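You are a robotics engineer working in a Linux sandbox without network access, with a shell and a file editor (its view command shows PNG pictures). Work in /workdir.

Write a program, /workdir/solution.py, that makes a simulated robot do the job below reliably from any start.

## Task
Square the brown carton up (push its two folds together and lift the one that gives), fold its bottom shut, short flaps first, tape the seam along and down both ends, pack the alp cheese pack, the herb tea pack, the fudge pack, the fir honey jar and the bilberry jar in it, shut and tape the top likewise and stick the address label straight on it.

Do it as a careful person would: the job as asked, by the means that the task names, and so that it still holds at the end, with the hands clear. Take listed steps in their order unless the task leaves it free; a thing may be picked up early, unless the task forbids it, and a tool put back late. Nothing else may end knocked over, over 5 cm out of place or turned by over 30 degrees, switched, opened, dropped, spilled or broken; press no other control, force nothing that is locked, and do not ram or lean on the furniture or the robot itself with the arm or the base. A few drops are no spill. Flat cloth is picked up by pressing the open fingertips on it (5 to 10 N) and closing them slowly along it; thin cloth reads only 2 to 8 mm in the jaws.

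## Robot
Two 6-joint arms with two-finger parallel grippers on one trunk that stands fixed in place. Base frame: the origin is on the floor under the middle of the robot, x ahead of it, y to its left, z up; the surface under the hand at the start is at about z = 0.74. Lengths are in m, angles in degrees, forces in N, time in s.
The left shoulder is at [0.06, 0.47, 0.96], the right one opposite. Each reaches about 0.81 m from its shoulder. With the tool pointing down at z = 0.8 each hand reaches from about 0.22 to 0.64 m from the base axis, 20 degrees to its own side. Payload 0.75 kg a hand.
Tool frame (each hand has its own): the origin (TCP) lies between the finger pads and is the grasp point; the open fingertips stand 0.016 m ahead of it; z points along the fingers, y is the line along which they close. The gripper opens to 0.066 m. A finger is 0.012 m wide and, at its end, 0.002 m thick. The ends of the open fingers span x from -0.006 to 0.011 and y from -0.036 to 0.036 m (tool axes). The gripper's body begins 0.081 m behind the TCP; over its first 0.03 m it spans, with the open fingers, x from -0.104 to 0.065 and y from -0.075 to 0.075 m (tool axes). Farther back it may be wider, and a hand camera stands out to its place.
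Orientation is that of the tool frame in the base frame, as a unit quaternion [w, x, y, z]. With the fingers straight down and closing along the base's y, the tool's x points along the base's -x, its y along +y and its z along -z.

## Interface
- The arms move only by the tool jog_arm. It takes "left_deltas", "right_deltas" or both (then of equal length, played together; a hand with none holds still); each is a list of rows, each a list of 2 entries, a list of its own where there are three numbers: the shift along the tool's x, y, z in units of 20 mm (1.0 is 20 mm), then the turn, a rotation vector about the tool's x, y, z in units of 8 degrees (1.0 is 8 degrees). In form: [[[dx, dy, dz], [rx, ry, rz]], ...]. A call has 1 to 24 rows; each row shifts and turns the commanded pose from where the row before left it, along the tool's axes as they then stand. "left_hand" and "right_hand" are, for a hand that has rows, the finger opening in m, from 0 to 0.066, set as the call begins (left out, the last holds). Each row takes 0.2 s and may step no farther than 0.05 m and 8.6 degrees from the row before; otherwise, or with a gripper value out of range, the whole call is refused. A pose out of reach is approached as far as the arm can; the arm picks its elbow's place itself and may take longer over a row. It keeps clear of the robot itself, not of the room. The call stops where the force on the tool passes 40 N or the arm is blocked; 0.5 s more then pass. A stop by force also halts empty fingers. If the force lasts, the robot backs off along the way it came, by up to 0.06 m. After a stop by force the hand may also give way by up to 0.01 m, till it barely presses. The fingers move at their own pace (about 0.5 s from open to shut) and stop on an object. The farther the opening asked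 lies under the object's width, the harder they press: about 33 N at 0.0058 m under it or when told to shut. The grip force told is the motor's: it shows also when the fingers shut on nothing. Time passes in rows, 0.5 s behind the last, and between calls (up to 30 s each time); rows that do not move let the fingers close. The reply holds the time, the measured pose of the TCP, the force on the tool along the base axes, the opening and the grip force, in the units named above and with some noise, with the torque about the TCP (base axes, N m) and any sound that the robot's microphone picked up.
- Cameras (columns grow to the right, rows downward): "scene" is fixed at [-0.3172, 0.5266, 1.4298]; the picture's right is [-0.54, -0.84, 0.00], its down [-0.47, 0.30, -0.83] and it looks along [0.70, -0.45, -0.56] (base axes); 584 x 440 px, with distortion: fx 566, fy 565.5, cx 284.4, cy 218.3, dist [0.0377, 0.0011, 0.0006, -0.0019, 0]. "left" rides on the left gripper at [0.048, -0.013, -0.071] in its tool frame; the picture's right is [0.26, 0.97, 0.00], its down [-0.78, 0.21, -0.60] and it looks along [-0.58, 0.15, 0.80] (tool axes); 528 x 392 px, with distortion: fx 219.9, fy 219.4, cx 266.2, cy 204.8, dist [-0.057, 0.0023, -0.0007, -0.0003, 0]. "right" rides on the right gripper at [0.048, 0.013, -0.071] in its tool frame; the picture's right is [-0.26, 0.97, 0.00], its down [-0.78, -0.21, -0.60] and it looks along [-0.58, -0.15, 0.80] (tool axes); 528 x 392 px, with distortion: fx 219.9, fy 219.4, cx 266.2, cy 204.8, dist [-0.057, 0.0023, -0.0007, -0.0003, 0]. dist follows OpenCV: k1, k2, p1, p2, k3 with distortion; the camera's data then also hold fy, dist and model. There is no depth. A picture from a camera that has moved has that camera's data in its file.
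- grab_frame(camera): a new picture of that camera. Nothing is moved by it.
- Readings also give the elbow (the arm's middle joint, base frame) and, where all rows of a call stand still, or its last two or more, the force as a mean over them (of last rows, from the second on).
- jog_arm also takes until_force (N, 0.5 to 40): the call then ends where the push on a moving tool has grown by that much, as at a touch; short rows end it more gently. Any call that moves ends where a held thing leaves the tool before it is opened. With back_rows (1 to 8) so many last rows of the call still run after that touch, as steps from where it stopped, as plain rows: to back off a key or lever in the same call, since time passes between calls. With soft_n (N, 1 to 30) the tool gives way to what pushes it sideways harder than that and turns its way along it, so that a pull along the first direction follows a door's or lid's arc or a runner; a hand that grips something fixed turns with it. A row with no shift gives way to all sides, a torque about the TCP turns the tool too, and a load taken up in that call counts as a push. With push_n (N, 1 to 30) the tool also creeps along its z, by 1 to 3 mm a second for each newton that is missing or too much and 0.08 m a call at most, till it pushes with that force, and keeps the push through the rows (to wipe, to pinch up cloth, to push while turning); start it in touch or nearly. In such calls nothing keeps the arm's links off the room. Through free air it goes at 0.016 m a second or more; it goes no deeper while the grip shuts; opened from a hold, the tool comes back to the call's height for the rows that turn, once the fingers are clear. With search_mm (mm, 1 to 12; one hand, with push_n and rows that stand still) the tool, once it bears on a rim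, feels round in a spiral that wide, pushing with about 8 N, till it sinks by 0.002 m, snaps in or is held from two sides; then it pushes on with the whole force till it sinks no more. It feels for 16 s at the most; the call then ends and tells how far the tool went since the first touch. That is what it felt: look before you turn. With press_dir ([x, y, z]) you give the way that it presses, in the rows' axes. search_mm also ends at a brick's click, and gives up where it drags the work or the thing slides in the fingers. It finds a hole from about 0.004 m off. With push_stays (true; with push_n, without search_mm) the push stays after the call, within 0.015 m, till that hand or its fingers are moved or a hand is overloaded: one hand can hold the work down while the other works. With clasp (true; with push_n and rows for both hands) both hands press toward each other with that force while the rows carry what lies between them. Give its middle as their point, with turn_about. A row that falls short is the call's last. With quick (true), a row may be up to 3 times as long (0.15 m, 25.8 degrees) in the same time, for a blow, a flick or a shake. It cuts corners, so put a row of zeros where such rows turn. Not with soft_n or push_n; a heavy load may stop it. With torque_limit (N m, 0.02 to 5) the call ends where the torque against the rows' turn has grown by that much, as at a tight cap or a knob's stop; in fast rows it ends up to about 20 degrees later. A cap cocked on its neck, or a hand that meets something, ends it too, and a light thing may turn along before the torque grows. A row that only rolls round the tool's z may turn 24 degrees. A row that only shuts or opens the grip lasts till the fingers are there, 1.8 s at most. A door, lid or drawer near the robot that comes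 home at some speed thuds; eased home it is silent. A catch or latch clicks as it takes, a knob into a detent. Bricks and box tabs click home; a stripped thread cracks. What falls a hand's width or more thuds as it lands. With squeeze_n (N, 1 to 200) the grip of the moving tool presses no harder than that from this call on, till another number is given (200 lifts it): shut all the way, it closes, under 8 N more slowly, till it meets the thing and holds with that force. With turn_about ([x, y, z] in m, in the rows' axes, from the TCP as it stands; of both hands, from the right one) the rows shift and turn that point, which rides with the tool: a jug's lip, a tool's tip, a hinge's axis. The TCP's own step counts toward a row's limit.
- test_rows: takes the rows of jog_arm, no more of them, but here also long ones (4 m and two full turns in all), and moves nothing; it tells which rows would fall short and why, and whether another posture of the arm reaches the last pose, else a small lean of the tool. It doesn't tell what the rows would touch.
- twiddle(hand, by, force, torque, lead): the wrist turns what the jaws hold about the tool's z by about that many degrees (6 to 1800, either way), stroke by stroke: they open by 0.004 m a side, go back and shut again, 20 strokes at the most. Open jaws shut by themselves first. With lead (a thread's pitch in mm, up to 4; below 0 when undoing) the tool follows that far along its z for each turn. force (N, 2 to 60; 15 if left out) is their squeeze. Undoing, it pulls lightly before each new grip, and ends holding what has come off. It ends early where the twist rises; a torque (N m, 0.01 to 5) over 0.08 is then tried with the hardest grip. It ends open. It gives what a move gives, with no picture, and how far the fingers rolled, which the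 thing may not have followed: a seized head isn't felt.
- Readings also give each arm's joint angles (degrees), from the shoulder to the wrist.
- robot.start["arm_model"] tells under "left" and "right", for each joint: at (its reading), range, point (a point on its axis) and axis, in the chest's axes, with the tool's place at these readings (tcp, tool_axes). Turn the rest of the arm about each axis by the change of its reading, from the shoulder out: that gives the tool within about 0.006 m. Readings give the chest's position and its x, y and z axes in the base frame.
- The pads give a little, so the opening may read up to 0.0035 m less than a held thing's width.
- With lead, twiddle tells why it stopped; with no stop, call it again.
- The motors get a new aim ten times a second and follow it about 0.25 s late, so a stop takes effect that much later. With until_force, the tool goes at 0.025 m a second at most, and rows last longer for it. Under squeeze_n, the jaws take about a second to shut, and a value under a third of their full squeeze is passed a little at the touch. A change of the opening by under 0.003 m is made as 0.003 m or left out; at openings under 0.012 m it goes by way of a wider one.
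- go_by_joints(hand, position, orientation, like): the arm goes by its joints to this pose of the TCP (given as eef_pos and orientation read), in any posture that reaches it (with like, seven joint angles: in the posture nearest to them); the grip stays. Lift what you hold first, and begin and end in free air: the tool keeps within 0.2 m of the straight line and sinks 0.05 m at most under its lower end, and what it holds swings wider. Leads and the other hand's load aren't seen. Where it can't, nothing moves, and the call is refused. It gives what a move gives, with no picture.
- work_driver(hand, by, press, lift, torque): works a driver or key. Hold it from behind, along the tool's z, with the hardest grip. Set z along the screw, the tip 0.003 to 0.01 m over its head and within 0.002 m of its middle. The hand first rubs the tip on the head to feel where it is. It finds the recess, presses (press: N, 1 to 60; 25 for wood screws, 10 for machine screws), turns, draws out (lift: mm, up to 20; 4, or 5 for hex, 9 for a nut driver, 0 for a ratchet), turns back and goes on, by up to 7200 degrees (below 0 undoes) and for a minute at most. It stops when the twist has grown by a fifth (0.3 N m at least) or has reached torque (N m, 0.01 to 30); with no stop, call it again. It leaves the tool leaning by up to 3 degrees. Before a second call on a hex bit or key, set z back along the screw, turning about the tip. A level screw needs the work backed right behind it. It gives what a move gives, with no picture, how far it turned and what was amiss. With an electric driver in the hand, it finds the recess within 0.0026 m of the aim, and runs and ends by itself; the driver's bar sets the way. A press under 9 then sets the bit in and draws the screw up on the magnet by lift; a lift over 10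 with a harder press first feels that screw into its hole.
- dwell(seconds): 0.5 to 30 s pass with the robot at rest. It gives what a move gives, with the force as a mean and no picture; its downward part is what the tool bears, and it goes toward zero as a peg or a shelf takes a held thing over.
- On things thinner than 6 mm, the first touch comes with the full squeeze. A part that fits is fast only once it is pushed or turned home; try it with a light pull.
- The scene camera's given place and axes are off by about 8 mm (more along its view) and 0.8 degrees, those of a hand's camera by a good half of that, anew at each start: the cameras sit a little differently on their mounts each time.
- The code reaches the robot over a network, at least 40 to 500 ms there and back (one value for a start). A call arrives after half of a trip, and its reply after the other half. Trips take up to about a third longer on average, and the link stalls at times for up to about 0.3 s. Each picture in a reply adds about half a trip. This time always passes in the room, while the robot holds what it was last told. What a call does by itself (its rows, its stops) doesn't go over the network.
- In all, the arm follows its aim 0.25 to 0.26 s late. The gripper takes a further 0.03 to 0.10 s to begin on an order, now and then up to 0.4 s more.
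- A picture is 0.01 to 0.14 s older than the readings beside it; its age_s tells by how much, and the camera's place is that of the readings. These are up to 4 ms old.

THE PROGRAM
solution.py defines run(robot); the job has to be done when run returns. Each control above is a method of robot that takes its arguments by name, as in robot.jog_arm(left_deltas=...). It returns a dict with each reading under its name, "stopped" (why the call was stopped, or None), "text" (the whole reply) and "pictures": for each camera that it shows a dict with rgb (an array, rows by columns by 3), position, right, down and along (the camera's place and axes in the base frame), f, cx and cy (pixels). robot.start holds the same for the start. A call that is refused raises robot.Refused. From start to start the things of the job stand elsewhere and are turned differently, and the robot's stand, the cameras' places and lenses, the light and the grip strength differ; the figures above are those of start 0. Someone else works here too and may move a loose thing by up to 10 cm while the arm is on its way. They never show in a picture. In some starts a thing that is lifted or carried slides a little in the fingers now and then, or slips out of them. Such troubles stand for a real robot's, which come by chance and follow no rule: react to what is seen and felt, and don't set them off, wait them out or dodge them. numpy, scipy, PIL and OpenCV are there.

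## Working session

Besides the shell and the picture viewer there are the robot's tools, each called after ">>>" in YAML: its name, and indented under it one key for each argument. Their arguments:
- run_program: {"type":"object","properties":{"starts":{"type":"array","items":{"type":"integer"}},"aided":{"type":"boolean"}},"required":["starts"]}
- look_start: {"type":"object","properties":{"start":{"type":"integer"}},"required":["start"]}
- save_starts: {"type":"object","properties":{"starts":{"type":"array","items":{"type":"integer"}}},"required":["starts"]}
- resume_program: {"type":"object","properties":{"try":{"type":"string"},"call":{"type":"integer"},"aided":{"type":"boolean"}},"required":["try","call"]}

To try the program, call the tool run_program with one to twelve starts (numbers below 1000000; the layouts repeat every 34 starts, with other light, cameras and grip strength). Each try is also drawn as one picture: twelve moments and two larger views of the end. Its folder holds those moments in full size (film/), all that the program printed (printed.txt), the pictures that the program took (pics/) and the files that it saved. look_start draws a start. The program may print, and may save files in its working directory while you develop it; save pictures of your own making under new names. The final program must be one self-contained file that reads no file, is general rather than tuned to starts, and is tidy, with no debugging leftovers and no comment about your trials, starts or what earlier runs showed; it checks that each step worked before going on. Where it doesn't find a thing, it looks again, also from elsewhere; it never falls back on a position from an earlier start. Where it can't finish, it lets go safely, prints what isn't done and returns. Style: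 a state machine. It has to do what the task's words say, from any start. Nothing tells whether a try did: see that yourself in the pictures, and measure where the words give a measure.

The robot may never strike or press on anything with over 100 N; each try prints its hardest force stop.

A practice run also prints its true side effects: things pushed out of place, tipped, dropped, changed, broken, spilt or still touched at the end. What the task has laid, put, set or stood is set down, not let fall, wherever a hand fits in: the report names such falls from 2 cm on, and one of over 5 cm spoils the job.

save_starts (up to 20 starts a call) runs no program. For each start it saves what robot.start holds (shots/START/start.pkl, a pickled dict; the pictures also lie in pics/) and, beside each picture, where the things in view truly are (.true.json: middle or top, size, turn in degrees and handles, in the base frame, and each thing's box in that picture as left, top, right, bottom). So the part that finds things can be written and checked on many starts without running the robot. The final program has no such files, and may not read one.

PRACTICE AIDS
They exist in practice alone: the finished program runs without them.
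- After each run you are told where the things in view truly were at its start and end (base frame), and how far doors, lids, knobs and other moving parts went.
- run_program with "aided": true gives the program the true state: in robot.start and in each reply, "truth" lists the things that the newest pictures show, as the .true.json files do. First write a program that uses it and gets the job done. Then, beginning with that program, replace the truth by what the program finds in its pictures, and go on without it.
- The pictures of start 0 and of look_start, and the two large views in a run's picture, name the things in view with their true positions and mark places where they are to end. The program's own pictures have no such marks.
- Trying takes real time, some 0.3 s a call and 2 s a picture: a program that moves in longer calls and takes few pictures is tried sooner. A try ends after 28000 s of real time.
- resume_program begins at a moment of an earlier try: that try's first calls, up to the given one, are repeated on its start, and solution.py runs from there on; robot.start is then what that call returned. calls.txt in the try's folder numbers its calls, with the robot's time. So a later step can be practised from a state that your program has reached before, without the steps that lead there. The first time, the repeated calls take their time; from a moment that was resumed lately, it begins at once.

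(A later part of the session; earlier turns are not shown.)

```bash
cd /workdir; cat src/p3_things.py src/p4_cell.py
```

```text
# ---------------------------------------------------------------- the things

HALF_LENGTH, HALF_WIDTH, FLAP, BOARD = 0.12175, 0.08675, 0.086, 0.0035
HINGES = vec(0.052, 0.056, 0.052, 0.056)        # from the middle of the walls: end, side, end, side
END, SIDE, TOP = HALF_LENGTH + BOARD / 2, HALF_WIDTH + BOARD / 2, HINGES[1] + BOARD     # the outside, once it is shut


def panels(starts, ends, upper, lower):
    """The outer faces of four walls, anticlockwise round z, then of their upper and their lower flaps."""
    along = ends - starts
    outward = np.cross(unit(along), Z)
    faces = [(starts + BOARD / 2 * outward - HINGES[:, None] * Z, along, 2 * HINGES[:, None] * Z)]
    for up, angles in (Z, upper[:, None]), (-Z, lower[:, None]):
        normal = cos(angles) * outward + sin(angles) * up
        faces.append((starts + 0.003 * unit(along) + HINGES[:, None] * up + BOARD / 2 * normal,
                      along - 0.006 * unit(along), FLAP * (cos(angles) * up - sin(angles) * outward)))
    return np.concatenate([np.stack(face, 1) for face in faces])


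@dataclass
class Carton:
    """The opened carton. Its frame lies in the middle of the walls, with x along the seam and z out of one end.

    The flaps at that end, folded in by the angles in upper, are those at +x, +y, -x and -y.
    """
    frame: np.ndarray
    shear: float = 90.0
    upper: np.ndarray = field(default_factory=lambda: np.zeros(4))
    lower: np.ndarray = field(default_factory=lambda: np.zeros(4))

    @property
    def corners(self):
        return vec((1,), (1,), (-1,), (-1,)) * HALF_LENGTH * X + vec((-1,), (1,), (1,), (-1,)) * HALF_WIDTH * heading(self.shear)

    @property
    def shape(self):
        return placed(self.frame, panels(self.corners, np.roll(self.corners, -1, 0), self.upper, self.lower))

    @property
    def blocks(self):
        half = vec(HALF_LENGTH + HALF_WIDTH * abs(cos(self.shear)), HALF_WIDTH, HINGES[1]) + BOARD / 2
        return [Block(self.frame, half)] + self.panel_blocks[4:]

    @property
    def panel_blocks(self):
        return [Block(pose(corner + (a + b) / 2, axes_from(np.cross(a, b), b)),
                      vec(np.linalg.norm(a), np.linalg.norm(b), BOARD) / 2) for corner, a, b in self.shape]

    def outward(self, flap):
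        return self.frame[:3, :3] @ heading(90 * flap)

    def normal(self, flap, angle):
        """Straight out of the outer face of one of the upper flaps, when that is folded by an angle."""
        return cos(angle) * self.outward(flap) + sin(angle) * self.frame[:3, 2]

    def on_flap(self, flap, angle, radius, along=0.0, off=0.0):
        """A point over a flap's middle plane: radius from its crease, along the crease (x or y) and off the plane."""
        hinge = heading(90 * flap) * (HALF_LENGTH, HALF_WIDTH, 0) + HINGES[flap] * Z + along * (X if flap % 2 else Y)
        return carry(self.frame, hinge) + radius * self.normal(flap, angle + 90) + off * self.normal(flap, angle)

    def sought(self, views):
        """The carton shifted and turned to where its outline best shows in some views."""
        patch = vec(*itertools.product(*[np.arange(-2, 3) * 0.016] * 2, [0]))
        best, most = self, -np.inf
        for x, y, turn in itertools.product((-0.08, 0, 0.08), (-0.08, 0, 0.08), range(-40, 41, 8)):
            frame = pose(self.frame[:3, 3] + (x, y, 0), spin(Z, turn) @ self.frame[:3, :3])
            scores = outline_score(views, "card", replace(self, frame=frame).shape, patch)
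            if scores.max() > most:
                best, most = replace(self, frame=shifted(frame, patch[scores.argmax()])), scores.max()
        return best

    def flap_angle(self, views, flap, angles):
        """The least of some angles at which the pictures show a sharp edge along the rim of an upper flap."""
        scores = []
        for angle in angles:
            shape = replace(self, upper=np.where(np.arange(4) == flap, angle, self.upper)).shape
            marks = faces, places, _ = rim_marks(shape, 0.006)
            marks = [part[(faces == 4 + flap) & (places[:, 2] > 0.3)] for part in marks]
            steps = np.concatenate([brightness_steps(view, shape, marks) for view in views])
            scores.append(np.minimum(steps / 0.2, 1).sum() / (len(steps) + 15))
        return angles[np.argmax(np.array(scores) >= 0.9 * max(scores))]

    def found(self, views, hiders, shift, turn, shear, flaps):
        """The carton as it shows in some views, given how far each of its measures may be off, and the fit."""
        def model(values):
            rise = self.frame[2, 1] * HALF_WIDTH * (sin(self.shear + values[3]) - sin(self.shear))
            frame = pose(self.frame[:3, 3] + (*values[:2], rise), spin(Z, values[2]) @ self.frame[:3, :3])
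            return Carton(frame, self.shear + values[3], self.upper + values[4:], self.lower)

        spread = np.maximum(np.r_[shift, shift, turn, shear, np.zeros(4) + flaps], 1e-4)
        result = fit(views, lambda values: model(values).shape, "card", np.zeros(8), spread,
                     max(2 * shift, 0.02), 0.008, hiders, creases=True)
        return model(result.values), result


# The carton's axes when it lies with its bottom toward the robot.
LYING = np.column_stack([-Y, Z, -X])
FOLD = 0.205                # from the middle of the flat carton to either fold
FLAT = placed(pose(axes=LYING), panels(
    vec((0.035, 0.0022, 0), (0.205, 0.0123, 0), (-0.035, 0.0118, 0), (-0.205, 0.0018, 0)),
    vec((0.205, 0.0082, 0), (-0.035, 0.0123, 0), (-0.205, 0.0058, 0), (0.035, 0.0018, 0)), np.zeros(4), np.zeros(4)))


def lying(place, shear):
    return on_table(*place) @ pose((BOARD / 2 + HALF_WIDTH * sin(shear)) * Z, LYING)


def flat_of(carton):
    """Where the lying carton would be if it were folded flat."""
    middle = carry(carton.frame, (FOLD - 0.12 - HALF_WIDTH * cos(carton.shear)) * X)
    return vec(*middle[:2], azimuth(-carton.frame[:3, 2]))


def calibrate(views, cameras, guess):
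    """Finds the flat carton, and with it the errors of the arms' readings and of the cameras' places."""
    def share(camera, values):
        first = 3 + 12 * cameras.index(camera)
        return values[first:first + 6], values[first + 6:first + 12]

    spread = [0.03, 0.03, 5]
    for camera in cameras:
        spread += [3] * 6 + [0.003] * 3 + [0.4] * 3 if camera.arm else [1e-3] * 6 + [0.006] * 3 + [0.6] * 3
    result = fit(views, lambda values: placed(on_table(*values[:3]), FLAT), "card",
                 np.r_[guess, np.zeros(12 * len(cameras))], spread, reach=0.06,
                 place=lambda view, values: view.frame(*share(view.camera, values)))
    for camera in cameras:
        offsets, camera.correction = share(camera, result.values)
        if camera.arm:
            camera.arm.offsets = offsets
    return result



@dataclass(eq=False)
class Thing:
    """Something that stands on the table: how it looks, how big it is and where it was last seen."""
    name: str
    colour: str
    face: np.ndarray        # the level part of it that has this colour
    shape: np.ndarray
    low: np.ndarray         # two corners of a cuboid round it
    high: np.ndarray
    yaws: range
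    outline: str = "anything"
    parts: tuple = ()       # smaller cuboids that fit it better
    squeeze: float = 15.0   # how hard it may be gripped
    place: np.ndarray = None

    @property
    def frame(self):
        return on_table(*self.place)

    @property
    def block(self):
        return Block.spanning(self.low, self.high, self.frame)

    @property
    def blocks(self):
        return [Block.spanning(low, high, self.frame) for low, high in self.parts] or [self.block]

    def moved(self, move):
        """Its place after a shift, and a turn about its middle."""
        middle = (self.low + self.high) / 2
        return self.place + move + (spin(Z, self.place[2]) - spin(Z, self.place[2] + move[2])) @ middle

    def find(self, views, region, hiders=()):
        """Looks for the thing over some cells of the grid and keeps its place. Tells whether it was found."""
        best = 0.35
        for outline in dict.fromkeys((self.outline, self.colour)):
            cells = region
            for _ in range(3):
                *guess, score = spot(views, self.colour, outline, self.face, self.yaws, 0.015, cells)
                if score < 0.15:
                    break
                result = fit(views, lambda values: placed(on_table(*values), self.shape), self.outline, guess,
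                             (0.015, 0.015, 15 if len(self.yaws) > 1 else 1e-3), 0.012, 0.005, hiders)
                if result.support > best:
                    best, self.place, self.last = result.support, result.values, (score, result.support)
                if best > 0.55:
                    return True
                cells = cells & ~near(vec(*guess), 0.04)
        return best > 0.35


def pack(name, colour, length, width, height):
    low, high = vec(-length / 2, -width / 2, 0), vec(length / 2, width / 2, height)
    return Thing(name, colour, plate(low, high), cuboid(low, high), low, high, range(-90, 90, 10), squeeze=5.5)


def jar(name, colour):
    return Thing(name, colour, disc(0, 0, 0.049, 0.025), cylinder(0.0255, 0.004, 0.049),
                 vec(-0.026, -0.026, 0), vec(0.026, 0.026, 0.049), range(1))


def goods():
    return [pack("alp cheese pack", "yellow", 0.085, 0.052, 0.042), pack("herb tea pack", "green", 0.09, 0.05, 0.045),
            pack("fudge pack", "red", 0.08, 0.048, 0.032), jar("fir honey jar", "yellow"), jar("bilberry jar", "white")]


# The tape gun's frame has its origin on the side plate at the nose, z along the roller and x from the handle to the nose.
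ROLL, ROLLER, ROLLER_RADIUS = vec(-0.112, 0.061, 0), vec(-0.006, 0.001, 0.029), 0.012
GUN = np.concatenate([
    cuboid((-0.294, 0.0235, 0.012), (-0.165, 0.0445, 0.046)),
    placed(pose(ROLL), cylinder(0.0545, 0.004, 0.054)), placed(pose(ROLL), disc(0, 0, 0.004, 0.0545)),
    placed(pose(ROLLER), cylinder(ROLLER_RADIUS, -0.026, 0.027)), disc(*ROLLER[:2], 0.002, ROLLER_RADIUS),
    [((-0.06, 0.075, 0.005), (0.043, -0.08, 0), (0, 0, 0.048)),                 # the tape on its way to the roller
     ((-0.186, 0.075, 0.002), (0.106, 0, 0), (0, -0.058, 0)),                   # the side plate
     ((-0.003, 0.01, 0.002), (-0.077, 0.065, 0), (-0.1, 0, 0)),
     ((-0.186, 0.017, 0.002), (0.18, -0.02, 0), (0, 0.013, 0))]])
GUN_PARTS = (((-0.296, 0.022, 0), (-0.165, 0.047, 0.047)), ((-0.167, 0.01, 0), (-0.057, 0.095, 0.058)),
             ((-0.146, 0.005, 0), (-0.078, 0.116, 0.058)), ((-0.08, -0.015, 0), (0.015, 0.045, 0.058)))


def tape_gun():
    face = np.concatenate([plate((-0.294, 0.023), (-0.165, 0.045, 0.05)), disc(*ROLL[:2], 0.05, 0.048)])
    return Thing("tape gun", "red", face, GUN, vec(-0.296, -0.015, 0), vec(0.015, 0.117, 0.058), range(-60, 61, 4),
                 parts=GUN_PARTS)


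# The label's frame has x along the label, from its free end toward the feeder's back.
FEEDER = 0.075
LABEL = plate((-0.057, -0.038), (0.057, 0.038, 0))


def address_label():
    face = placed(pose(FEEDER * Z), LABEL)
    return Thing("address label", "white", face, face, vec(-0.035, -0.062, 0), vec(0.087, 0.062, FEEDER),
                 range(-60, 61, 6), "white")


def near(point, radius):
    """The cells of the grid round a point."""
    return np.linalg.norm(GRID[..., :2] - point[:2], axis=-1) < radius


def table_edge(views):
    """How far ahead the table begins."""
    table = plan_view(views, "table", TABLE)[:, np.abs(GRID[0, :, 1]) < 0.55] > 0.5
    return np.percentile(GRID[np.argmax(table[:, table.any(0)], 0), 0, 0], 25)


def leaflet_block(views, beyond):
    """The room that the leaflet takes up at the back of the table, found from the white along its foot."""
    white = (plan_view(views, "white", TABLE + 0.005) > 0.5) & (GRID[..., 0] > beyond) & (np.abs(GRID[..., 1]) < 0.45)
    cells = GRID[cv2.morphologyEx(white.astype(np.uint8), cv2.MORPH_OPEN, np.ones((1, 17))) > 0]
    foot = cells[:, 0].min() if len(cells) else GRID[-1, 0, 0]
    return Block.spanning((0, -0.36, -0.1), (0.2, 0.36, 0.31), pose((foot - 0.01, 0, TABLE), spin(Y, 22)))


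# ---------------------------------------------------------------- the workplace

# Joint angles from which either hand's camera looks over its half of the table.
SURVEY = vec((90, 14, 128, -104, 63, -80), (81, -3, 118, -69, 50, -117), (73, 2, 128, -50, 52, 11),
             (70, 0, 114, -16, 56, 21), (15, 0, 106, 6, 97, 0), (11, 2, 107, -22, 80, -89),
             (25, 38, 62, 15, 105, -79), (38, 29, 54, 31, 87, 115), (14, 25, 84, 57, 78, 101),
             (8, 25, 107, 83, 65, 94), (0, 19, 83, 33, 86, 72))
UNSEEN = [Block.spanning((-1, -1, 0), (1, 1, 0.85)), Block.spanning((0.57, -0.35, 0), (1, 0.35, 0.95)),
          Block.spanning((0.63, -0.35, 0), (1, 0.35, 1.07))]
RESTING = vec(15, -15, 110, 0, 85, 15)


class Cell:
    """The robot and what it knows about the things on its table."""

    def __init__(self, robot):
        self.robot = robot
        self.body = Body(robot)
        self.left, self.right = self.arms = self.body.arms
        self.cameras = {name: Camera(name, arm) for name, arm in
                        (("left", self.left), ("right", self.right), ("scene", None))}
        self.goods, self.gun, self.label = goods(), tape_gun(), address_label()
        self.loose = []             # the things that stand on the table
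        self.fixed = UNSEEN
        self.edge = self.flat = self.carton = None
        self.attempt = 0            # how often the step in hand has failed
        self.held = None            # the tape gun's frame in that of the right hand, while that holds it

    def blocks(self, *but, carton=True):
        """What the arms have to keep clear of."""
        things = [block for thing in self.loose if thing not in but for block in thing.blocks]
        if carton and self.carton:
            things += self.carton.blocks
        elif carton and self.flat is not None:
            things.append(Block.spanning((-0.142, -0.205, 0), (0.142, 0.205, 0.013), on_table(*self.flat)))
        return self.fixed + things

    def hiders(self, *but):
        shapes = [placed(thing.frame, cuboid(thing.low, thing.high) if thing is self.label else thing.shape)
                  for thing in self.loose if thing not in but]
        if self.held is not None and self.gun not in but:
            shapes.append(placed(self.right.where @ self.held, GUN))
        return np.concatenate(shapes) if shapes else ()

    def travel(self, goals, gaps=None):
        self.body.travel(goals, self.blocks(), gaps)

    def snap(self, *names):
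        gaps = [self.body.opening(arm) for arm in self.arms]
        return [View(self.cameras[name], self.robot.grab_frame(camera=name)["pictures"][name], self.arms, gaps)
                for name in names]

    def rate(self, arm, ways, blocks, gap=None, touching=True, other=None):
        """For ways (lists of tool poses): a cost that grows as reach or room run short, and their joint angles."""
        ways = np.asarray(ways)
        q, margins = arm.joints(ways.reshape(-1, 4, 4))
        q, margins = q.reshape(len(ways), -1, 6), margins.reshape(len(ways), -1).min(1)
        swing = np.abs(np.diff(q, axis=1, prepend=q[:, :1])).max((1, 2))
        fine = (margins > 0) & (swing < 60)
        room = np.full(len(ways), -1.0)
        if fine.any():
            room[fine] = arm.clearance(q[fine].reshape(-1, 6), blocks, other, gap, touching).reshape(fine.sum(), -1).min(1)
        costs = np.maximum(1 - margins / 12, 0) ** 2 + 2 * np.maximum(1 - room / 0.016, 0) ** 2
        return np.where(fine & (room > -0.004), costs, np.inf), q

    def ranked(self, arm, way, options, blocks, dislike=lambda *option: 0, **conditions):
        """The options for which the arm can follow way(*option), the easiest first: cost, option, joint angles."""
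        options = list(options)
        rated = zip(*self.rate(arm, [way(*option) for option in options], blocks, **conditions), options) if options else []
        ways = [(cost + dislike(*option) + 0.3 * np.linalg.norm((q[0] - arm.aim) * JOINT_LEVER), option, q)
                for cost, q, option in rated if np.isfinite(cost)]
        ways = sorted((entry for entry in ways if np.isfinite(entry[0])), key=lambda entry: entry[0])
        if not ways:
            raise NoWay(f"the {arm.name} arm has no way to get there")
        return ways

    def choose(self, *arguments, **conditions):
        return self.ranked(*arguments, **conditions)[0][1]

    def choose_pair(self, lefts, rights, gaps, dislike=lambda left, right: 0):
        """Of the ranked options of both arms, the easiest two with which they keep clear of each other."""
        pairs = sorted(((a[0] + b[0] + dislike(a[1], b[1]), a, b) for a in lefts[:150] for b in rights[:300]),
                       key=lambda pair: pair[0])
        best, least = None, np.inf
        for cost, left, right in pairs[:4000]:
            if cost > least:
                break
            apart = self.left.apart(left[2], self.right.balls(right[2], gaps[1]), gaps[0]).min()
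            cost += 3 * max(1 - apart / 0.03, 0) ** 2
            if apart > 0.005 and cost < least:
                best, least = {self.left: left[1], self.right: right[1]}, cost
        if not best:
            raise Trouble("the hands would be in each other's way")
        say(best.values(), round(least, 2))
        return best

    def vantage(self, arm, point, distance, azimuths, elevations=(40, 50, 60), other=None):
        """A tool pose from which the hand's camera sees a point, clear of its own fingers."""
        eye, sight = vec(0.048, 0.013 * arm.mirror, -0.071), axes_from(vec(-0.25, -0.065 * arm.mirror, 0.97), Y)

        def way(toward, elevation, roll, farther):
            ray = -cos(elevation) * heading(toward) - sin(elevation) * Z
            axes = axes_from(ray, heading(toward + 90)) @ spin(Z, roll) @ sight.T
            return [pose(point - distance * farther * ray - axes @ eye, axes)]

        options = itertools.product(azimuths, elevations, range(0, 360, 45), (1, 1.2))
        return way(*self.choose(arm, way, options, self.blocks(), lambda *option: option[3] / 2,
                                gap=OPEN, touching=False, other=other))[0]

    def look(self, point, distance, azimuths, **options):
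        """Pictures of a point from the scene camera and from the hands given, each from one of its azimuths."""
        goals, other = {}, None
        for arm in self.arms:
            if arm not in azimuths:
                other = arm.balls(arm.aim)
        for arm, choices in azimuths.items():
            goals[arm] = self.vantage(arm, point, distance, choices, other=other, **options)
            other = arm.balls(arm.joints(goals[arm])[0], OPEN)
        self.travel(goals, {arm: OPEN for arm in goals})
        return self.snap(*(arm.name for arm in goals), "scene")

    def look_round(self, point, distance=0.33):
        sides = {self.left: range(60, 141, 20), self.right: range(-140, -59, 20)}
        return self.look(point, distance, {arm: sides[arm] for arm in self.arms if not len(arm.load)})

    def survey(self):
        """Looks over the whole table, learns the errors of arms and cameras, and finds everything."""
        views = []
        for k, q in enumerate(SURVEY + (0, 1, -1, 2)[self.attempt] * vec(4, 0, 0, 0, 0, 20)):
            self.travel({arm: q for arm in self.arms}, {arm: OPEN for arm in self.arms})
            views += self.snap("left", "right", *["scene"] * (k == 5))
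        for camera in self.cameras.values():
            balance(camera, views)
        *guess, score = spot(views, "card", "card", FLAT, range(-50, 51, 5), 0.03)
        result = calibrate(views, list(self.cameras.values()), guess)
        if score < 0.3 or result.support < 0.4:
            raise Trouble("the flat carton was not found")
        for arm in self.arms:
            arm.aim = arm.read + arm.offsets
        self.flat, self.edge = result.values[:3], table_edge(views)
        leaflet = leaflet_block(views, self.flat[0] + 0.1)
        self.loose = []
        for thing in self.goods[::-1] + [self.gun, self.label]:
            free = (GRID[..., 0] > self.edge) & (leaflet.distance(GRID + TABLE * Z) > 0.01)
            for block in self.blocks()[len(self.fixed):]:
                free &= block.distance(GRID + (TABLE + 0.005) * Z) > 0.012
            side = np.sign(GRID[..., 1] - self.flat[1]) == (-1 if thing is self.gun or thing is self.label else 1)
            if not (thing.find(views, free & side) or thing.find(views, free)):
                raise Trouble(f"the {thing.name} was not found")
            self.loose.append(thing)
        self.fixed = [leaflet]

    def find_lying(self):
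        """Finds the carton as it lies on one of its walls, flat or opened by any angle."""
        centre = self.carton.frame[:3, 3] if self.carton else on_table(*self.flat)[:3, 3]
        views, best = self.look_round(centre, 0.36), 0.5
        for shear in ([self.carton.shear] if self.carton else []) + [0, 20, 45, 70]:
            if shear:
                guess = Carton(lying((*centre[:2], self.flat[2]), shear), shear).sought(views)
                carton, result = guess.found(views, self.hiders(), 0.015, 6, 8, 1)
                carton, result = carton.found(views, self.hiders(), 0.008, 3, 4, 1)
                flat = flat_of(carton)
            else:
                *guess, _ = spot(views, "card", "card", FLAT, self.flat[2] + np.arange(-40, 41, 5), 0.03, near(centre, 0.25))
                result = fit(views, lambda values: placed(on_table(*values), FLAT), "card", guess, (0.02, 0.02, 5), 0.025,
                             hiders=self.hiders())
                carton, flat = None, result.values
                say('flat', flat, round(result.support, 2))
            if result.support > best:
                best, self.carton, self.flat = result.support, carton, flat
            if best > 0.75:
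                break
        if best == 0.5:
            raise Trouble("the carton was not found")

    def find_carton(self, views, shift=0.015, turn=6, shear=3, flaps=3, uppers=()):
        """Brings what is known of the opened carton up to date, given how far it may be off and how its flaps may stand."""
        guesses = [replace(self.carton, upper=upper) for upper in uppers] or [self.carton]
        fits = [guess.found(views, self.hiders(), shift, turn, shear, flaps) for guess in guesses]
        for wide in True, False:
            carton, result = max(fits, key=lambda pair: pair[1].support)
            if result.support < 0.75:
                fits.append((self.carton.sought(views) if wide else carton).found(views, self.hiders(), 0.015, 6, shear, flaps))
        carton, result = max(fits, key=lambda pair: pair[1].support)
        if result.support < 0.52:
            raise Trouble("the carton does not show where it should be")
        self.carton = carton

    def likeliest(self, guesses):
        """Of some named guesses at how the carton stands, the one that a fresh look bears out best."""
        views = self.look_round(vec(*self.carton.frame[:2, 3], TABLE + 0.1), 0.4)
        fits = [(name, *guess.sought(views).found(views, self.hiders(), 0.015, 6, 8, 5)) for name, guess in guesses]
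        name, carton, result = max(fits, key=lambda entry: entry[2].support)
        if result.support < 0.55:
            raise Trouble("the carton does not stand or lie in a way that can be worked with")
        return name, carton

    def inspect(self, shift=0.012, flaps=6, uppers=()):
        """Looks at the standing carton from both sides."""
        views = self.look_round(self.carton.frame[:3, 3] + 0.04 * Z)
        self.find_carton(views, shift, 400 * shift, 4, flaps, uppers)
        return views

    def measure_flaps(self, *flaps):
        """Looks at the standing carton and seeks some of its flaps, which may have come to rest at any angle."""
        views = self.inspect(0.02, (5, 8, 5, 8))
        for flap in flaps:
            self.carton.upper[flap] = self.carton.flap_angle(views, flap, np.arange(-64, 75 if flap % 2 else 95, 2))
        say('flaps', self.carton.upper)
        self.find_carton(views, 0.005, 2, 2, (0, 8, 0, 8))

    def confirm(self, name, shape, colour, *but):
        """Checks, from where the hands are, that a thing still is where it was seen."""
        result = fit(self.snap("left", "right", "scene"), lambda values: placed(pose((*values, 0)), shape), colour,
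                     (0, 0), (0.003, 0.003), 0.012, hiders=self.hiders(*but))
        say('confirm', name, result.values, round(result.support, 2), result.marks)
        if result.marks > 20 and result.support < 0.3:
            raise Trouble(f"the {name} has been moved")

    def find_thing(self, thing, distance=0.22, arm=None):
        """Takes a close look at a thing, and a wider one if it has been moved."""
        arm = arm or (self.left if thing.place[1] > 0 else self.right)
        for radius, farther in (0.02, 1), (0.14, 1.5), (0.3, 1.7):
            centre = thing.block.frame[:3, 3]
            toward = azimuth(arm.shoulder - centre)
            views = self.look(centre, distance * farther, {arm: toward + vec(-40, 0, 40)}, elevations=(65, 80))
            if farther > 1:
                views += self.look(centre, distance * farther, {arm: toward + vec(-100, 100)})
            region = near(thing.place, radius) & (GRID[..., 0] > self.edge)
            for other in self.loose:
                if other is not thing and other.colour == thing.colour:
                    region &= other.block.distance(GRID + (TABLE + 0.01) * Z) > 0
            if thing.find(views[:1] if farther == 1 else views, region, self.hiders(thing)):
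                return self.find_thing(thing, distance, arm) if farther > 1 else None
        raise Trouble(f"the {thing.name} was not found")

    def confirm_carton(self):
        self.confirm("carton", self.carton.shape if self.carton else placed(on_table(*self.flat), FLAT), "card")

    def confirm_thing(self, thing):
        self.confirm(thing.name, placed(thing.frame, thing.shape), thing.outline, thing)

    def approach(self, goals, gaps, backs, check=None, step=0.015):
        """Travels to points short of the goals by the given shifts, makes a last check, then goes straight in."""
        self.travel({arm: shifted(goal, backs[arm]) for arm, goal in goals.items()}, gaps)
        if check:
            check()
        self.body.trim(*goals, tolerance=0.003)
        self.body.move(goals, step=step)
```

```bash
cd /workdir; cat src/p5_setup.py src/p9_job.py
```

```text
# ---------------------------------------------------------------- setting the carton up

PLATE = 0.18                # how far the robot's base plate reaches over the table
STANDING, SITTING = HINGES[1] + FLAP, 0.058     # the height of the carton's middle, on open flaps and on shut ones
BOTTOM_PLACE, TOP_PLACE = vec(0.355, -0.05, 153), vec(0.365, 0.005, 155)
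ROLLS = (0, 180)
FLAP_GRIPS = list(itertools.product(range(-60, 61, 12), ROLLS))
LEG = 0.054                 # how far the tape runs down either end
WALL = END + ROLLER_RADIUS  # where the roller runs along an end
GUN_WEIGHT = 5
GUN_DROOP = 48              # the gun turns in the jaws by its own weight, till its handle meets the palm
GUN_BALLS = vec((0, 0, 0.014, 0.016), (0, 0, 0.044, 0.016), (-0.03, 0.015, 0.029, 0.033), (-0.065, 0.03, 0.029, 0.033),
                *[(*(ROLL + 0.025 * heading(a))[:2], 0.029, 0.037) for a in (0, 90, 180, 270)],
                (-0.17, 0.035, 0.015, 0.02), (-0.17, 0.06, 0.015, 0.02))


def left_fold(flat, shear):
    """Where the left fold is pushed to as the walls rise, which keeps the right one within reach."""
    return FOLD - np.interp(shear, (54, 64, 84), (0, 0.25, 1)) * np.clip(flat[1, 3] + 0.095, 0, 0.095)


def left_at_fold(flat, shear, fold, along, lean, swing, roll):
    """The shut hand's fingertips push the left fold, and the wall just above it once that is steep."""
    axes = leaning(np.interp(shear, (30, 70), (lean, 42)), 90 + swing) @ spin(Z, roll)
    up = np.interp(shear, (42, 54, 74), (0, 0.007, 0.012))
    return flat @ at_tip(vec(along, fold + 0.002 + 0.4 * up - up * cos(shear), up), axes)


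def right_at_fold(flat, shear, fold, along, swing, late_swing, roll):
    """The open hand's outer finger bears on the right fold, in the notch that opens between its two walls."""
    axes = leaning(np.interp(shear, (20, 75), (15, 38)), np.interp(shear, (30, 90), (swing, late_swing)) - 90)
    edge = vec(along, fold - 0.24 - 0.17 * cos(shear), 0.004 + 0.17 * sin(shear))
    return flat @ at_tip(edge + OPEN / 2 * axes[:, 1] * np.sign(axes[2, 1]), axes @ spin(Z, roll))


def fold_ways(flat):
    """For either hand: its way while the carton is squared as a function of its options, those, and its opening."""
    stages = [(shear, left_fold(flat, shear)) for shear in (2, 30, 54, 64, 84, 110, 137)]
    return [(lambda *option: [left_at_fold(flat, *stage, *option) for stage in [(2, FOLD + 0.008)] + stages[:-2]],
             list(itertools.product((0, -0.025, 0.025), (35, 26, 18), (0, -20, 20), ROLLS)), 0),
            (lambda *option: [right_at_fold(flat, *stage, *option) for stage in [(0, FOLD - 0.008)] + stages],
             list(itertools.product((0, -0.018, 0.018), (0, -15, 15, -28), (0, -20), ROLLS)), OPEN)]


def carrying(frames, slant, roll):
    """The left hand before the carton's flap at +y, then on it as the carton goes through some frames."""
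    grip = pose((0, HALF_WIDTH, HINGES[1] + 0.072), spin(Y, slant) @ axes_from(-Z, Y) @ spin(Z, roll))
    return [frames[0] @ grip @ pose(-0.05 * Z)] + [frame @ grip for frame in frames]


def standing_up(start, goal):
    """The frames through which the lying carton is turned onto its end."""
    yaw, turn = azimuth(-start[:3, 2]), azimuth(-goal[:3, 1]) - azimuth(-start[:3, 2])
    stages = [(0, 0, 0, 0), (15, 0.1, 0, 0.01), (28, 0.2, 0.07, 0.02), (40, 0.3, 0.15, 0.03), (53, 0.42, 0.3, 0.04),
              (65, 0.55, 0.45, 0.05), (85, 0.8, 0.8, 0.045), (90, 1, 1, 0.035), (90, 1, 1, 0)]
    return [pose((*(start[:2, 3] + moved * (goal - start)[:2, 3]), TABLE + lift + STANDING * sin(pitch) + SIDE * cos(pitch)),
                 spin(Z, yaw + turned * turn) @ spin(Y, pitch) @ LYING) for pitch, moved, turned, lift in stages]


def squared(flat, opened=2):
    """The frame in which the carton comes to lie as it is squared."""
    centre = carry(flat, (FOLD - 0.12 + left_fold(flat, 90) - left_fold(flat, opened)) * Y)
    return lying((*centre[:2], azimuth(flat[:3, 0])), 90)


def outline(low, high, frame):
    """Points round the foot of a cuboid."""
    sides = np.linspace(vec(*low[:2]), vec(*high[:2]), 15)
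    points = [(x, y) for x in sides[:, 0] for y in sides[[0, -1], 1]] + [(x, y) for x in sides[[0, -1], 0] for y in sides[:, 1]]
    return carry(frame, np.c_[points, np.full(len(points), 0.005)])


def flat_outline(place):
    return outline((-STANDING, -FOLD), (STANDING, FOLD), on_table(*place))


def room(points, blocks):
    return min(block.distance(points).min() for block in blocks)


def effort(move):
    """The trouble of moving a thing over the table."""
    return 0.5 * move.any() + 8 * np.linalg.norm(move * (1, 1, 0.003))


def intrusion(gun):
    """How far the tape gun reaches into the room in which the carton is worked on and turned."""
    return max(0.16 - room(vec((0.37, -0.01, TABLE + 0.005)), gun.blocks), 0)


def gun_grip(place, roll=180):
    return on_table(*place) @ pose((-0.196, 0.0345, 0.025), spin(Z, roll) @ DOWN)


def gun_in_hand(droop=GUN_DROOP, shift=(0, 0, 0)):
    grip = np.linalg.inv(on_table(0, 0, 0)) @ gun_grip((0, 0, 0))
    return pose(vec(0.002, 0, 0.006) + shift, spin(Y, -droop)) @ np.linalg.inv(grip)


def roller_at(along, up, tilt):
    """The gun's frame in the carton's, with its roller over the seam, up above the top, and its handle tilted ahead."""
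    return pose((along, 0, TOP + up), spin(Y, tilt) @ np.column_stack([-Z, -X, Y])) @ pose(-ROLLER)


def wrist_flex(tilt):
    """How far the roller runs beside where the motors tell, as the loaded wrist gives."""
    return np.interp(tilt, (0, 50, 58, 63), (0.001, 0.004, 0.006, 0.012))


def footprint(frame):
    return outline((-END, -SIDE), (END, SIDE), on_table(*frame[:2, 3], azimuth(frame[:3, 0])))


class SetUp(Cell):
    """The steps that turn the flat carton into a box that stands with its bottom up."""

    gun_home = None         # where the tape gun is to be put back
    gun_slipped = False     # whether it has fallen from the hand since it was last seen
    upright = False         # whether the carton has been turned over onto its taped bottom

    def squaring_cost(self, arm, place, blocks):
        way, options, gap = fold_ways(on_table(*place))[self.arms.index(arm)]
        return self.rate(arm, [way(*option) for option in options], blocks, gap=gap)[0].min()

    def squaring_place(self):
        """The nearest place for the flat carton at which it can be squared, once the tape gun is out of the way."""
        raised = vec(*itertools.product((-STANDING, STANDING), (-0.19, 0.23), (0.09,)))
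        blocks, but_gun = self.blocks(carton=False), self.blocks(self.gun, carton=False)
        moves = vec(*itertools.product(np.arange(-6, 15, 2) / 100, np.arange(-4, 5) / 100, range(-32, 33, 8)))
        best, least, wanted = self.flat, np.inf, min(room(flat_outline(self.flat), blocks) - 0.002, 0.004)
        goal = self.work_place()

        def standing_cost(place):
            frames = standing_up(squared(on_table(*place)), goal)
            return 3 * self.rate(self.left, [carrying(frames, *grip) for grip in FLAP_GRIPS], [], gap=0.04)[0].min()

        for move in sorted(moves, key=effort):
            place = self.flat + move
            corners = carry(on_table(*place), raised)
            if effort(move) > least:
                break
            if (corners[:, 0].min() > PLATE + 0.012 and place[0] > self.edge + 0.06 and abs(place[2]) < 32
                    and room(corners, self.fixed) > 0.005
                    and all(room(flat_outline(self.flat + share * move), but_gun) > wanted for share in (1, 0.5))):
                cost = (effort(move) + 30 * max(wanted - room(flat_outline(place), blocks), 0)
                        + sum(self.squaring_cost(arm, place, but_gun) for arm in self.arms) + standing_cost(place))
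                if cost < least:
                    best, least = place, cost
        return best

    def gun_place(self, hindrance=lambda gun: 0):
        """The nearest place for the tape gun at which it can be taken for taping and is not much in the way."""
        others = self.blocks(self.gun)
        moves = vec(*itertools.product(np.arange(-8, 9, 2) / 100, np.arange(-8, 9) / 100, range(-40, 41, 8)))
        best, least = self.gun.place, np.inf
        for move in sorted(moves, key=effort):
            if effort(move) > least:
                break
            gun = replace(self.gun, place=self.gun.moved(move))
            foot = placed(gun.frame, GUN)[:, 0] * (1, 1, 0) + (TABLE + 0.005) * Z
            if not self.in_reach(gun.place) or move.any() and (
                    room(np.vstack([foot, carry(gun.frame, [0.015 * X])]), others) < 0.012
                    or foot[:, 0].min() < max(PLATE + 0.01, self.edge - 0.03)):
                continue
            cost = effort(move) + 25 * intrusion(gun) + hindrance(gun)
            if cost < least:
                best, least = gun.place, cost
        return best

    def in_reach(self, gun_place):
        """Whether the wrist turns far enough to take the tape gun there as it is held for taping."""
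        q, margin = self.right.joints(gun_grip(gun_place))
        return margin > 3 and q[5] < 0

    def home_near(self, place):
        """Where to put the tape gun back: as near to a place as the wrist and the carton allow."""
        gun = replace(self.gun, place=place)
        aside = min(intrusion(gun), 0.022)
        homes = [gun.moved(vec(0, -aside, turn)) for turn in sorted(range(-24, 25, 2), key=abs)]
        return next(filter(self.in_reach, homes), place)

    def find_gun(self):
        """Looks at the tape gun. Where somebody else has moved it, its home moves along."""
        last = self.gun.block.frame[:2, 3]
        self.find_thing(self.gun, 0.26, self.right)
        moved = self.gun.block.frame[:2, 3] - last
        if np.linalg.norm(moved) > 0.035 and not self.gun_slipped:
            self.gun_home = self.home_near(self.gun_home + (*moved, 0))
        self.gun_slipped = False

    def shift_gun(self, place):
        if (place != self.gun.place).any():
            self.take_gun(0)
            self.body.move({self.right: gun_grip(place, 0)}, step=0.008, turn=2.5)
            self.gun.place = place
            self.leave_gun()
            self.find_gun()

    def take_gun(self, roll):
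        gun = self.gun
        self.approach({self.right: gun_grip(gun.place, roll)}, {self.right: 0.055}, {self.right: 0.09 * Z},
                      lambda: self.confirm_thing(gun))
        self.body.grip(self.right, 0, squeeze_n=200)
        if not self.holds_gun():
            raise Trouble("the tape gun's handle is not in the hand")

    def holds_gun(self):
        return 0.013 < self.body.opening(self.right) < 0.027

    def leave_gun(self):
        self.body.grip(self.right, 0.055)
        self.body.move({self.right: shifted(self.right.target, 0.09 * Z)})

    def drag_flat(self, place):
        """Presses the open fingertips on the flat carton and draws it to a place."""
        starts, ends = {}, {}
        for arm in self.arms:
            def way(along, across, roll):
                hand = at_tip(vec(along, -across * arm.mirror, 0.017), spin(Z, roll) @ DOWN)
                return [on_table(*at) @ hand for at in (self.flat, place + 0.12 * (place - self.flat))]

            options = itertools.product((0.02, -0.03, -0.09), (0.11, 0.15), (0, -60 * arm.mirror))
            starts[arm], ends[arm] = way(*self.choose(arm, way, options, self.blocks(carton=False),
                                                      lambda along, *_: 3 * abs(along), gap=0.04))
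        self.approach(starts, {arm: 0.04 for arm in self.arms}, {arm: 0.05 * Z for arm in self.arms}, self.confirm_carton)
        gone = self.body.feel({arm: -Z for arm in self.arms}, 0.02)
        self.body.stay(*self.arms, push={arm: -10 * Z for arm in self.arms})
        self.body.move({arm: shifted(ends[arm], gone[arm]) for arm in self.arms}, step=0.006, turn=1.5)
        self.body.move({arm: shifted(arm.where, 0.05 * Z) for arm in self.arms}, push={arm: 0 * Z for arm in self.arms})
        self.flat = place

    def make_room(self):
        """Shifts the tape gun and the flat carton where they would be in the way of squaring."""
        if self.gun_home is None:
            self.gun_home = self.home_near(self.gun.place)
        self.find_gun()
        self.find_lying()
        if self.carton:
            return
        place, others = self.squaring_place(), self.blocks(self.gun, carton=False)

        def hindrance(gun):
            if room(flat_outline(place), gun.blocks) < 0.01 and (gun.place != self.gun.place).any():
                return np.inf
            return self.squaring_cost(self.right, place, gun.blocks + others) - free

        free = self.squaring_cost(self.right, place, others)
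        self.shift_gun(self.gun_place(hindrance))
        for _ in range(2):
            if not self.carton and np.any(np.abs(place - self.flat) > (0.009, 0.009, 4)):
                self.drag_flat(place)
                self.find_lying()

    def square(self):
        """Pushes the folds together and lifts the right one till the walls stand, then sets their creases."""
        body, left, right = self.body, self.left, self.right
        opened = self.carton.shear if self.carton else 2
        if opened > 72:
            return
        flat, blocks, options = on_table(*self.flat), self.blocks(carton=False), {}
        for arm, (way, choices, gap) in zip(self.arms, fold_ways(flat)):
            liked = np.r_[options.get(left, choices[0])[0], choices[0][1:3]]
            options[arm] = self.choose(arm, way, choices, blocks,
                                       lambda *option: np.abs(option[:3] - liked) @ (12, 0.01, 0.005), gap=gap)
        inward = {arm: arm.mirror * flat[:3, 1] for arm in self.arms}
        errors = {arm: 0 * Z for arm in self.arms}
        say(options.values())

        def hands(shear, out=0.0, up=(0, 0)):
            fold = FOLD + left_fold(flat, shear) - left_fold(flat, opened)
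            return {arm: shifted(way(flat, shear, fold, *options[arm]), errors[arm] - out * inward[arm] + lift * Z)
                    for arm, way, lift in zip(self.arms, (left_at_fold, right_at_fold), up)}

        def squeeze(force, shear=0):
            return {left: (force + 2 * (shear > 54)) * inward[left] - 2 * Z,
                    right: force * (cos(0.41 * shear) * inward[right] - sin(0.41 * shear) * Z)}

        def touch(higher):
            body.move(hands(opened, 0.008, (0, higher)), step=0.004, rest=2, push=squeeze(0))
            body.trim(right)
            body.move(hands(opened, 0, (0, higher)), rows=3, push=squeeze(1, opened))
            body.stay(left, right, rows=3, rest=2, push=squeeze(7 if opened < 15 else 3, opened))
            ahead = {arm: (arm.where - arm.target)[:3, 3] @ inward[arm] for arm in self.arms}
            say('ahead', *ahead.values(), right.tip)
            if opened < 15 and sum(ahead.values()) > 0.01:
                raise Trouble("a finger missed its fold")
            for arm in self.arms:
                errors[arm] += np.clip(ahead[arm], -0.008, 0.008) * inward[arm]

        def gives(higher):
            touch(higher)
            body.move(hands(opened, 0, (0, higher + 0.01)), step=0.004, push=squeeze(9))
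            body.stay(left, right, rows=2, rest=2, push=squeeze(14))
            for shear, force in (15, 12), (30, 8):
                body.move(hands(shear), step=0.012, rest=2, push=squeeze(force, shear))
            lag = sum((arm.target - arm.where)[:3, 3] @ inward[arm] for arm in self.arms)
            say('lag', round(lag, 4), wall())
            if lag < -0.014:
                raise Trouble("a finger slipped off its fold")
            if lag > 0.007:
                body.move(hands(opened), step=0.012, push=squeeze(5))
                body.move(hands(opened, 0.008), rows=3, push=squeeze(0))
            return lag <= 0.007

        starts = hands(opened, 0.008, (0.003, -0.007 if opened == 2 else 0))
        self.approach(starts, {left: 0, right: OPEN}, {arm: -0.07 * starts[arm][:3, 2] for arm in self.arms},
                      self.confirm_carton, 0.012)
        if opened == 2:
            for arm, gone in body.feel({left: -Z, right: -Z}, 0.016).items():
                errors[arm] += gone + 0.003 * Z
            say('table', *errors.values())
            if max(errors[left][2], errors[right][2]) > 0.0055:
                raise Trouble("a finger came down on the carton")
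        if opened >= 15:
            touch(-0.006)
        elif not any(gives(higher) for higher in np.roll((-0.002, -0.005, 0, -0.003), -self.attempt)[:2]):
            raise Trouble("the folds do not give")
        for shear, force in (42, 6), (54, 4), (64, 4), (74, 3), (84, 3):
            if shear > opened:
                body.move(hands(shear), step=0.012, rest=0, push=squeeze(force, shear))
        body.stay(left, right, rows=3, push={left: 0 * Z, right: inward[right] - 6 * Z})
        body.move({left: [shifted(left.target, up * Z - out * inward[left])
                          for out, up in ((0.018, -0.008), (0.022, -0.004), (0.03, 0.05))]}, step=0.01)
        self.carton = Carton(squared(flat, opened))
        self.travel({left: RESTING})
        self.bend_walls(lambda shear: hands(shear)[right], 84, 137, 24)

    def bend_walls(self, hand, start, extreme, hold):
        """Leads the top corner on past square and keeps it there for some rows, while the creases take a set."""
        self.body.move({self.right: [hand(shear) for shear in np.linspace(start, extreme, 5)[1:]]}, step=0.012,
                       rest=hold, push={self.right: -6 * Z})
        back = [shifted(hand(90 + share * (extreme - 90)), up * Z)
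                for share, up in ((0.68, 0.001), (0.35, 0.003), (0.05, 0.012), (-0.15, 0.04))]
        self.body.move({self.right: back}, step=0.015, push={self.right: 0 * Z})

    def true_up(self):
        """Bends the walls again, one way or the other, till they stand square by themselves."""
        right = self.right
        for hold in 40, 80, 0:
            self.find_lying()
            opened, flat = self.carton.shear if self.carton else 0, on_table(*self.flat)
            if opened < 72:
                raise Trouble("the walls have sunk back", then="make_room")
            if abs(opened - 92) < (3.5 if hold else 6):
                return
            if not hold:
                raise Trouble("the walls do not stay square")
            extreme = 137 if opened < 90 else 50

            def hand(shear, *option):
                return right_at_fold(flat, shear, FOLD + 0.008, *option) @ pose(-0.003 * Z)

            option = self.choose(right, lambda *option: [hand(shear, *option) for shear in np.linspace(opened, extreme, 4)],
                                 fold_ways(flat)[1][1], self.blocks(carton=False), lambda along, *_: 20 * abs(along), gap=OPEN)
            self.travel({self.left: RESTING})
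            self.approach({right: shifted(hand(opened, *option), 0.005 * Z)}, {right: OPEN}, {right: 0.04 * Z}, self.confirm_carton)
            self.body.move({right: hand(opened, *option)}, rows=4, push={right: -6 * Z})
            self.bend_walls(lambda shear: hand(shear, *option), opened, extreme, hold)
            self.carton.shear = 90

    def taping_costs(self, frames):
        """How hard it is for the right arm to tape a carton in each of some frames."""
        stages = [(-WALL - 0.04, -0.02, 0), (-WALL, -LEG, -3), (0, 0.012, 15), (0.152, 0.012, 58), (WALL, -0.012, 63),
                  (WALL, -LEG, 63), (WALL + 0.04, -0.01, 40), (WALL + 0.02, 0.05, 25)]
        guns = np.array(frames)[:, None] @ np.array([shifted(roller_at(*stage), -1.8 * wrist_flex(stage[2]) * Y) for stage in stages])
        margins = self.right.joints((guns @ np.linalg.inv(gun_in_hand())).reshape(-1, 4, 4))[1].reshape(len(guns), -1).min(1)
        balls = GUN_BALLS[:, :3] @ np.swapaxes(guns[..., :3, :3], -1, -2) + guns[..., None, :3, 3]
        clear = np.min([(block.distance(balls) - GUN_BALLS[:, 3]).min((1, 2))
                        for block in self.blocks(self.gun, carton=False) + ROBOT_BLOCKS], 0)
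        return np.maximum(1 - margins / 10, 0) ** 2 + np.maximum(1 - clear / 0.015, 0) ** 2

    def work_place(self):
        """The frame in which the carton is to stand: near the middle, clear of everything and easy to tape."""
        wanted, height = (TOP_PLACE, SITTING) if self.upright else (BOTTOM_PLACE, STANDING)
        blocks = self.blocks(self.gun, carton=False) + self.gun.blocks
        if self.upright:
            blocks += replace(self.gun, place=self.gun_home).blocks
        places = vec(*itertools.product(np.arange(33, 44) / 100, np.arange(-10, 9) / 100, range(140, 165, 5)))
        frames = [on_table(*place) @ pose(height * Z) for place in places]
        crowding = [max(1 - room(footprint(frame), blocks) / 0.035, 0) for frame in frames]
        return frames[np.argmin(self.taping_costs(frames) + np.square(crowding) + 60 * np.maximum(self.edge + 0.08 - places[:, 0], 0)
                                + np.linalg.norm((places - wanted) * (6, 4, 0.015), axis=1))]

    def carry_carton(self, frames):
        """Takes the carton by its flap at +y, leads it through some frames and sets it down in the last of them."""
        body, left = self.body, self.left
        self.travel({self.right: RESTING})
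        poses = carrying(frames, *self.choose(left, lambda *grip: carrying(frames, *grip), FLAP_GRIPS, self.blocks(carton=False),
                                              lambda slant, _: abs(slant) / 100, gap=0.04, other=self.right.balls(RESTING)))
        self.approach({left: poses[1]}, {left: 0.04}, {left: (poses[0] - poses[1])[:3, 3]}, self.confirm_carton)
        body.grip(left, 0, squeeze_n=200)
        if not 0.0005 < body.opening(left) < 0.006:
            raise Trouble("the flap is not in the hand")
        try:
            body.move({left: poses[2:4]}, step=0.015, turn=4, rest=0, push={left: 1.5 * Z})
            body.move({left: poses[4:-1]}, step=0.015, turn=4, rest=3)
        finally:
            self.carton.frame = frames[np.argmin(np.linalg.norm(np.array(poses[1:])[:, :3, 3] - left.where[:3, 3], axis=1))]
        body.move({left: shifted(poses[-1], 0.003 * Z)}, step=0.006, rest=2, push={left: 0 * Z})
        body.grip(left, 0.03)
        body.move({left: shifted(left.target @ pose(-0.06 * Z), 0.02 * Z)}, step=0.015)

    def stand_up(self):
        """Takes the lying carton by its uppermost bottom flap and stands it on its other end."""
        goal = self.work_place()
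        self.carry_carton(standing_up(self.carton.frame, goal))
        self.carton = Carton(goal, self.carton.shear)
        self.inspect(0.025)

    def find_fallen(self):
        """After a mishap, finds out how the carton has come to rest, and names the state to go on with."""
        centre, seam = self.carton.frame[:2, 3], azimuth(self.carton.frame[:3, 0])
        guesses = [("true_up", Carton(lying((*centre, self.flat[2] + turn), 90))) for turn in (0, 60)]
        guesses += [("fold_short_flaps", Carton(on_table(*centre, yaw) @ pose(STANDING * Z))) for yaw in (seam, 140)]
        state, self.carton = self.likeliest(guesses)
        if state == "true_up":
            self.flat = flat_of(self.carton)
        return state


# ---------------------------------------------------------------- the state machine

# Each state is a method, which may name the state to go on with. Otherwise the next one in this table follows.
STATES = {
    "survey": "find the things on the table",
    "gather": "bring the goods within easy reach",
    "make_room": "make room for squaring",
    "square": "square the carton up",
    "true_up": "make its walls stay square",
    "stand_up": "stand it on end",
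    "fold_short_flaps": "fold the short flaps",
    "fold_long_flaps": "fold the long flaps",
    "place_for_taping": "place the carton for taping",
    "fetch_gun": "take up the tape gun",
    "tape": "tape the seam",
    "return_gun": "put the tape gun back",
    "check_tape": "check the tape",
    "turn_over": "turn the carton over",
    "align": "place it for packing",
    "splay": "open its top",
    "pick": "take up the goods",
    "put": "pack the goods",
    "peel_label": "peel the label off",
    "stick_label": "stick the label on",
    "press_label": "press the label down",
    "rest": "take the hands clear",
}
# After trouble a state is tried again, but after these the carton has to be sought first.
RECOVERIES = {"square": "make_room", "stand_up": "find_fallen", "turn_over": "find_turned"}
TRIES = 4


class Job(Label):
    def __init__(self, robot):
        super().__init__(robot)
        self.state = self.task = "survey"
        self.failures = Counter()

    def step(self):
        """Runs one state. After trouble the hands withdraw, and the robot looks afresh and tries again."""
        order = [*STATES, "done"]
        stage = self.state, self.upright, self.packed
        self.task, self.attempt = self.state if self.state in STATES else self.task, self.failures[stage]
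        try:
            self.state = getattr(self, self.state)() or order[order.index(self.state) + 1]
        except (Trouble, self.robot.Refused) as trouble:
            print(f"While trying to {STATES[self.task]}: {trouble}.")
            say('TROUBLE', [(f.name, f.lineno) for f in traceback.extract_tb(trouble.__traceback__)][1:4])
            self.failures[stage] += 1
            self.withdraw()
            if self.failures[stage] >= TRIES:
                self.state = "give_up"
            else:
                self.state = getattr(trouble, "then", None) or RECOVERIES.get(self.state, self.state)

    def withdraw(self):
        """Notes what has left the hands, lets go of all that they aren't meant to hold, and backs them off."""
        body = self.body
        if self.taken and not self.holds_thing():
            self.lose_thing()
        if self.held is not None and not self.holds_gun():
            self.lose_gun()
        for arm in self.arms:
            gaps = {} if len(arm.load) or arm.gap > 0.02 else {arm: min(body.opening(arm) + 0.015, OPEN)}
            close = arm.clearance(arm.read + arm.offsets, self.blocks())[0] < 0.05
            for back, up in vec((0.04, 0.04), (0, 0.05), (0.04, 0), (0, 0)) * close:
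                goal = shifted(arm.where, up * Z) @ pose(-back * Z)
                with suppress(Trouble, self.robot.Refused):
                    body.move({arm: arm.where}, rows=2, rest=2, push={arm: 0 * Z}, gaps=gaps)
                    body.move({arm: goal}, step=0.012)
                    break

    def rest(self):
        self.travel({arm: RESTING for arm in self.arms}, {arm: OPEN for arm in self.arms if not len(arm.load)})

    def give_up(self):
        """Puts down what the hands hold, takes them clear and tells what is left."""
        for needed, action in ((self.taken, self.put_aside), (self.held is not None, self.return_gun),
                               (self.pinch, self.return_label), (True, self.rest)):
            if needed:
                with suppress(Trouble, self.robot.Refused):
                    action()
        end = "top" if self.upright else "bottom"
        print(f"Giving up at the carton's {end}, with {self.packed} of {len(self.goods)} goods packed. "
              f"Not done: {STATES[self.task]}, and all that follows it.")
        return "done"
```

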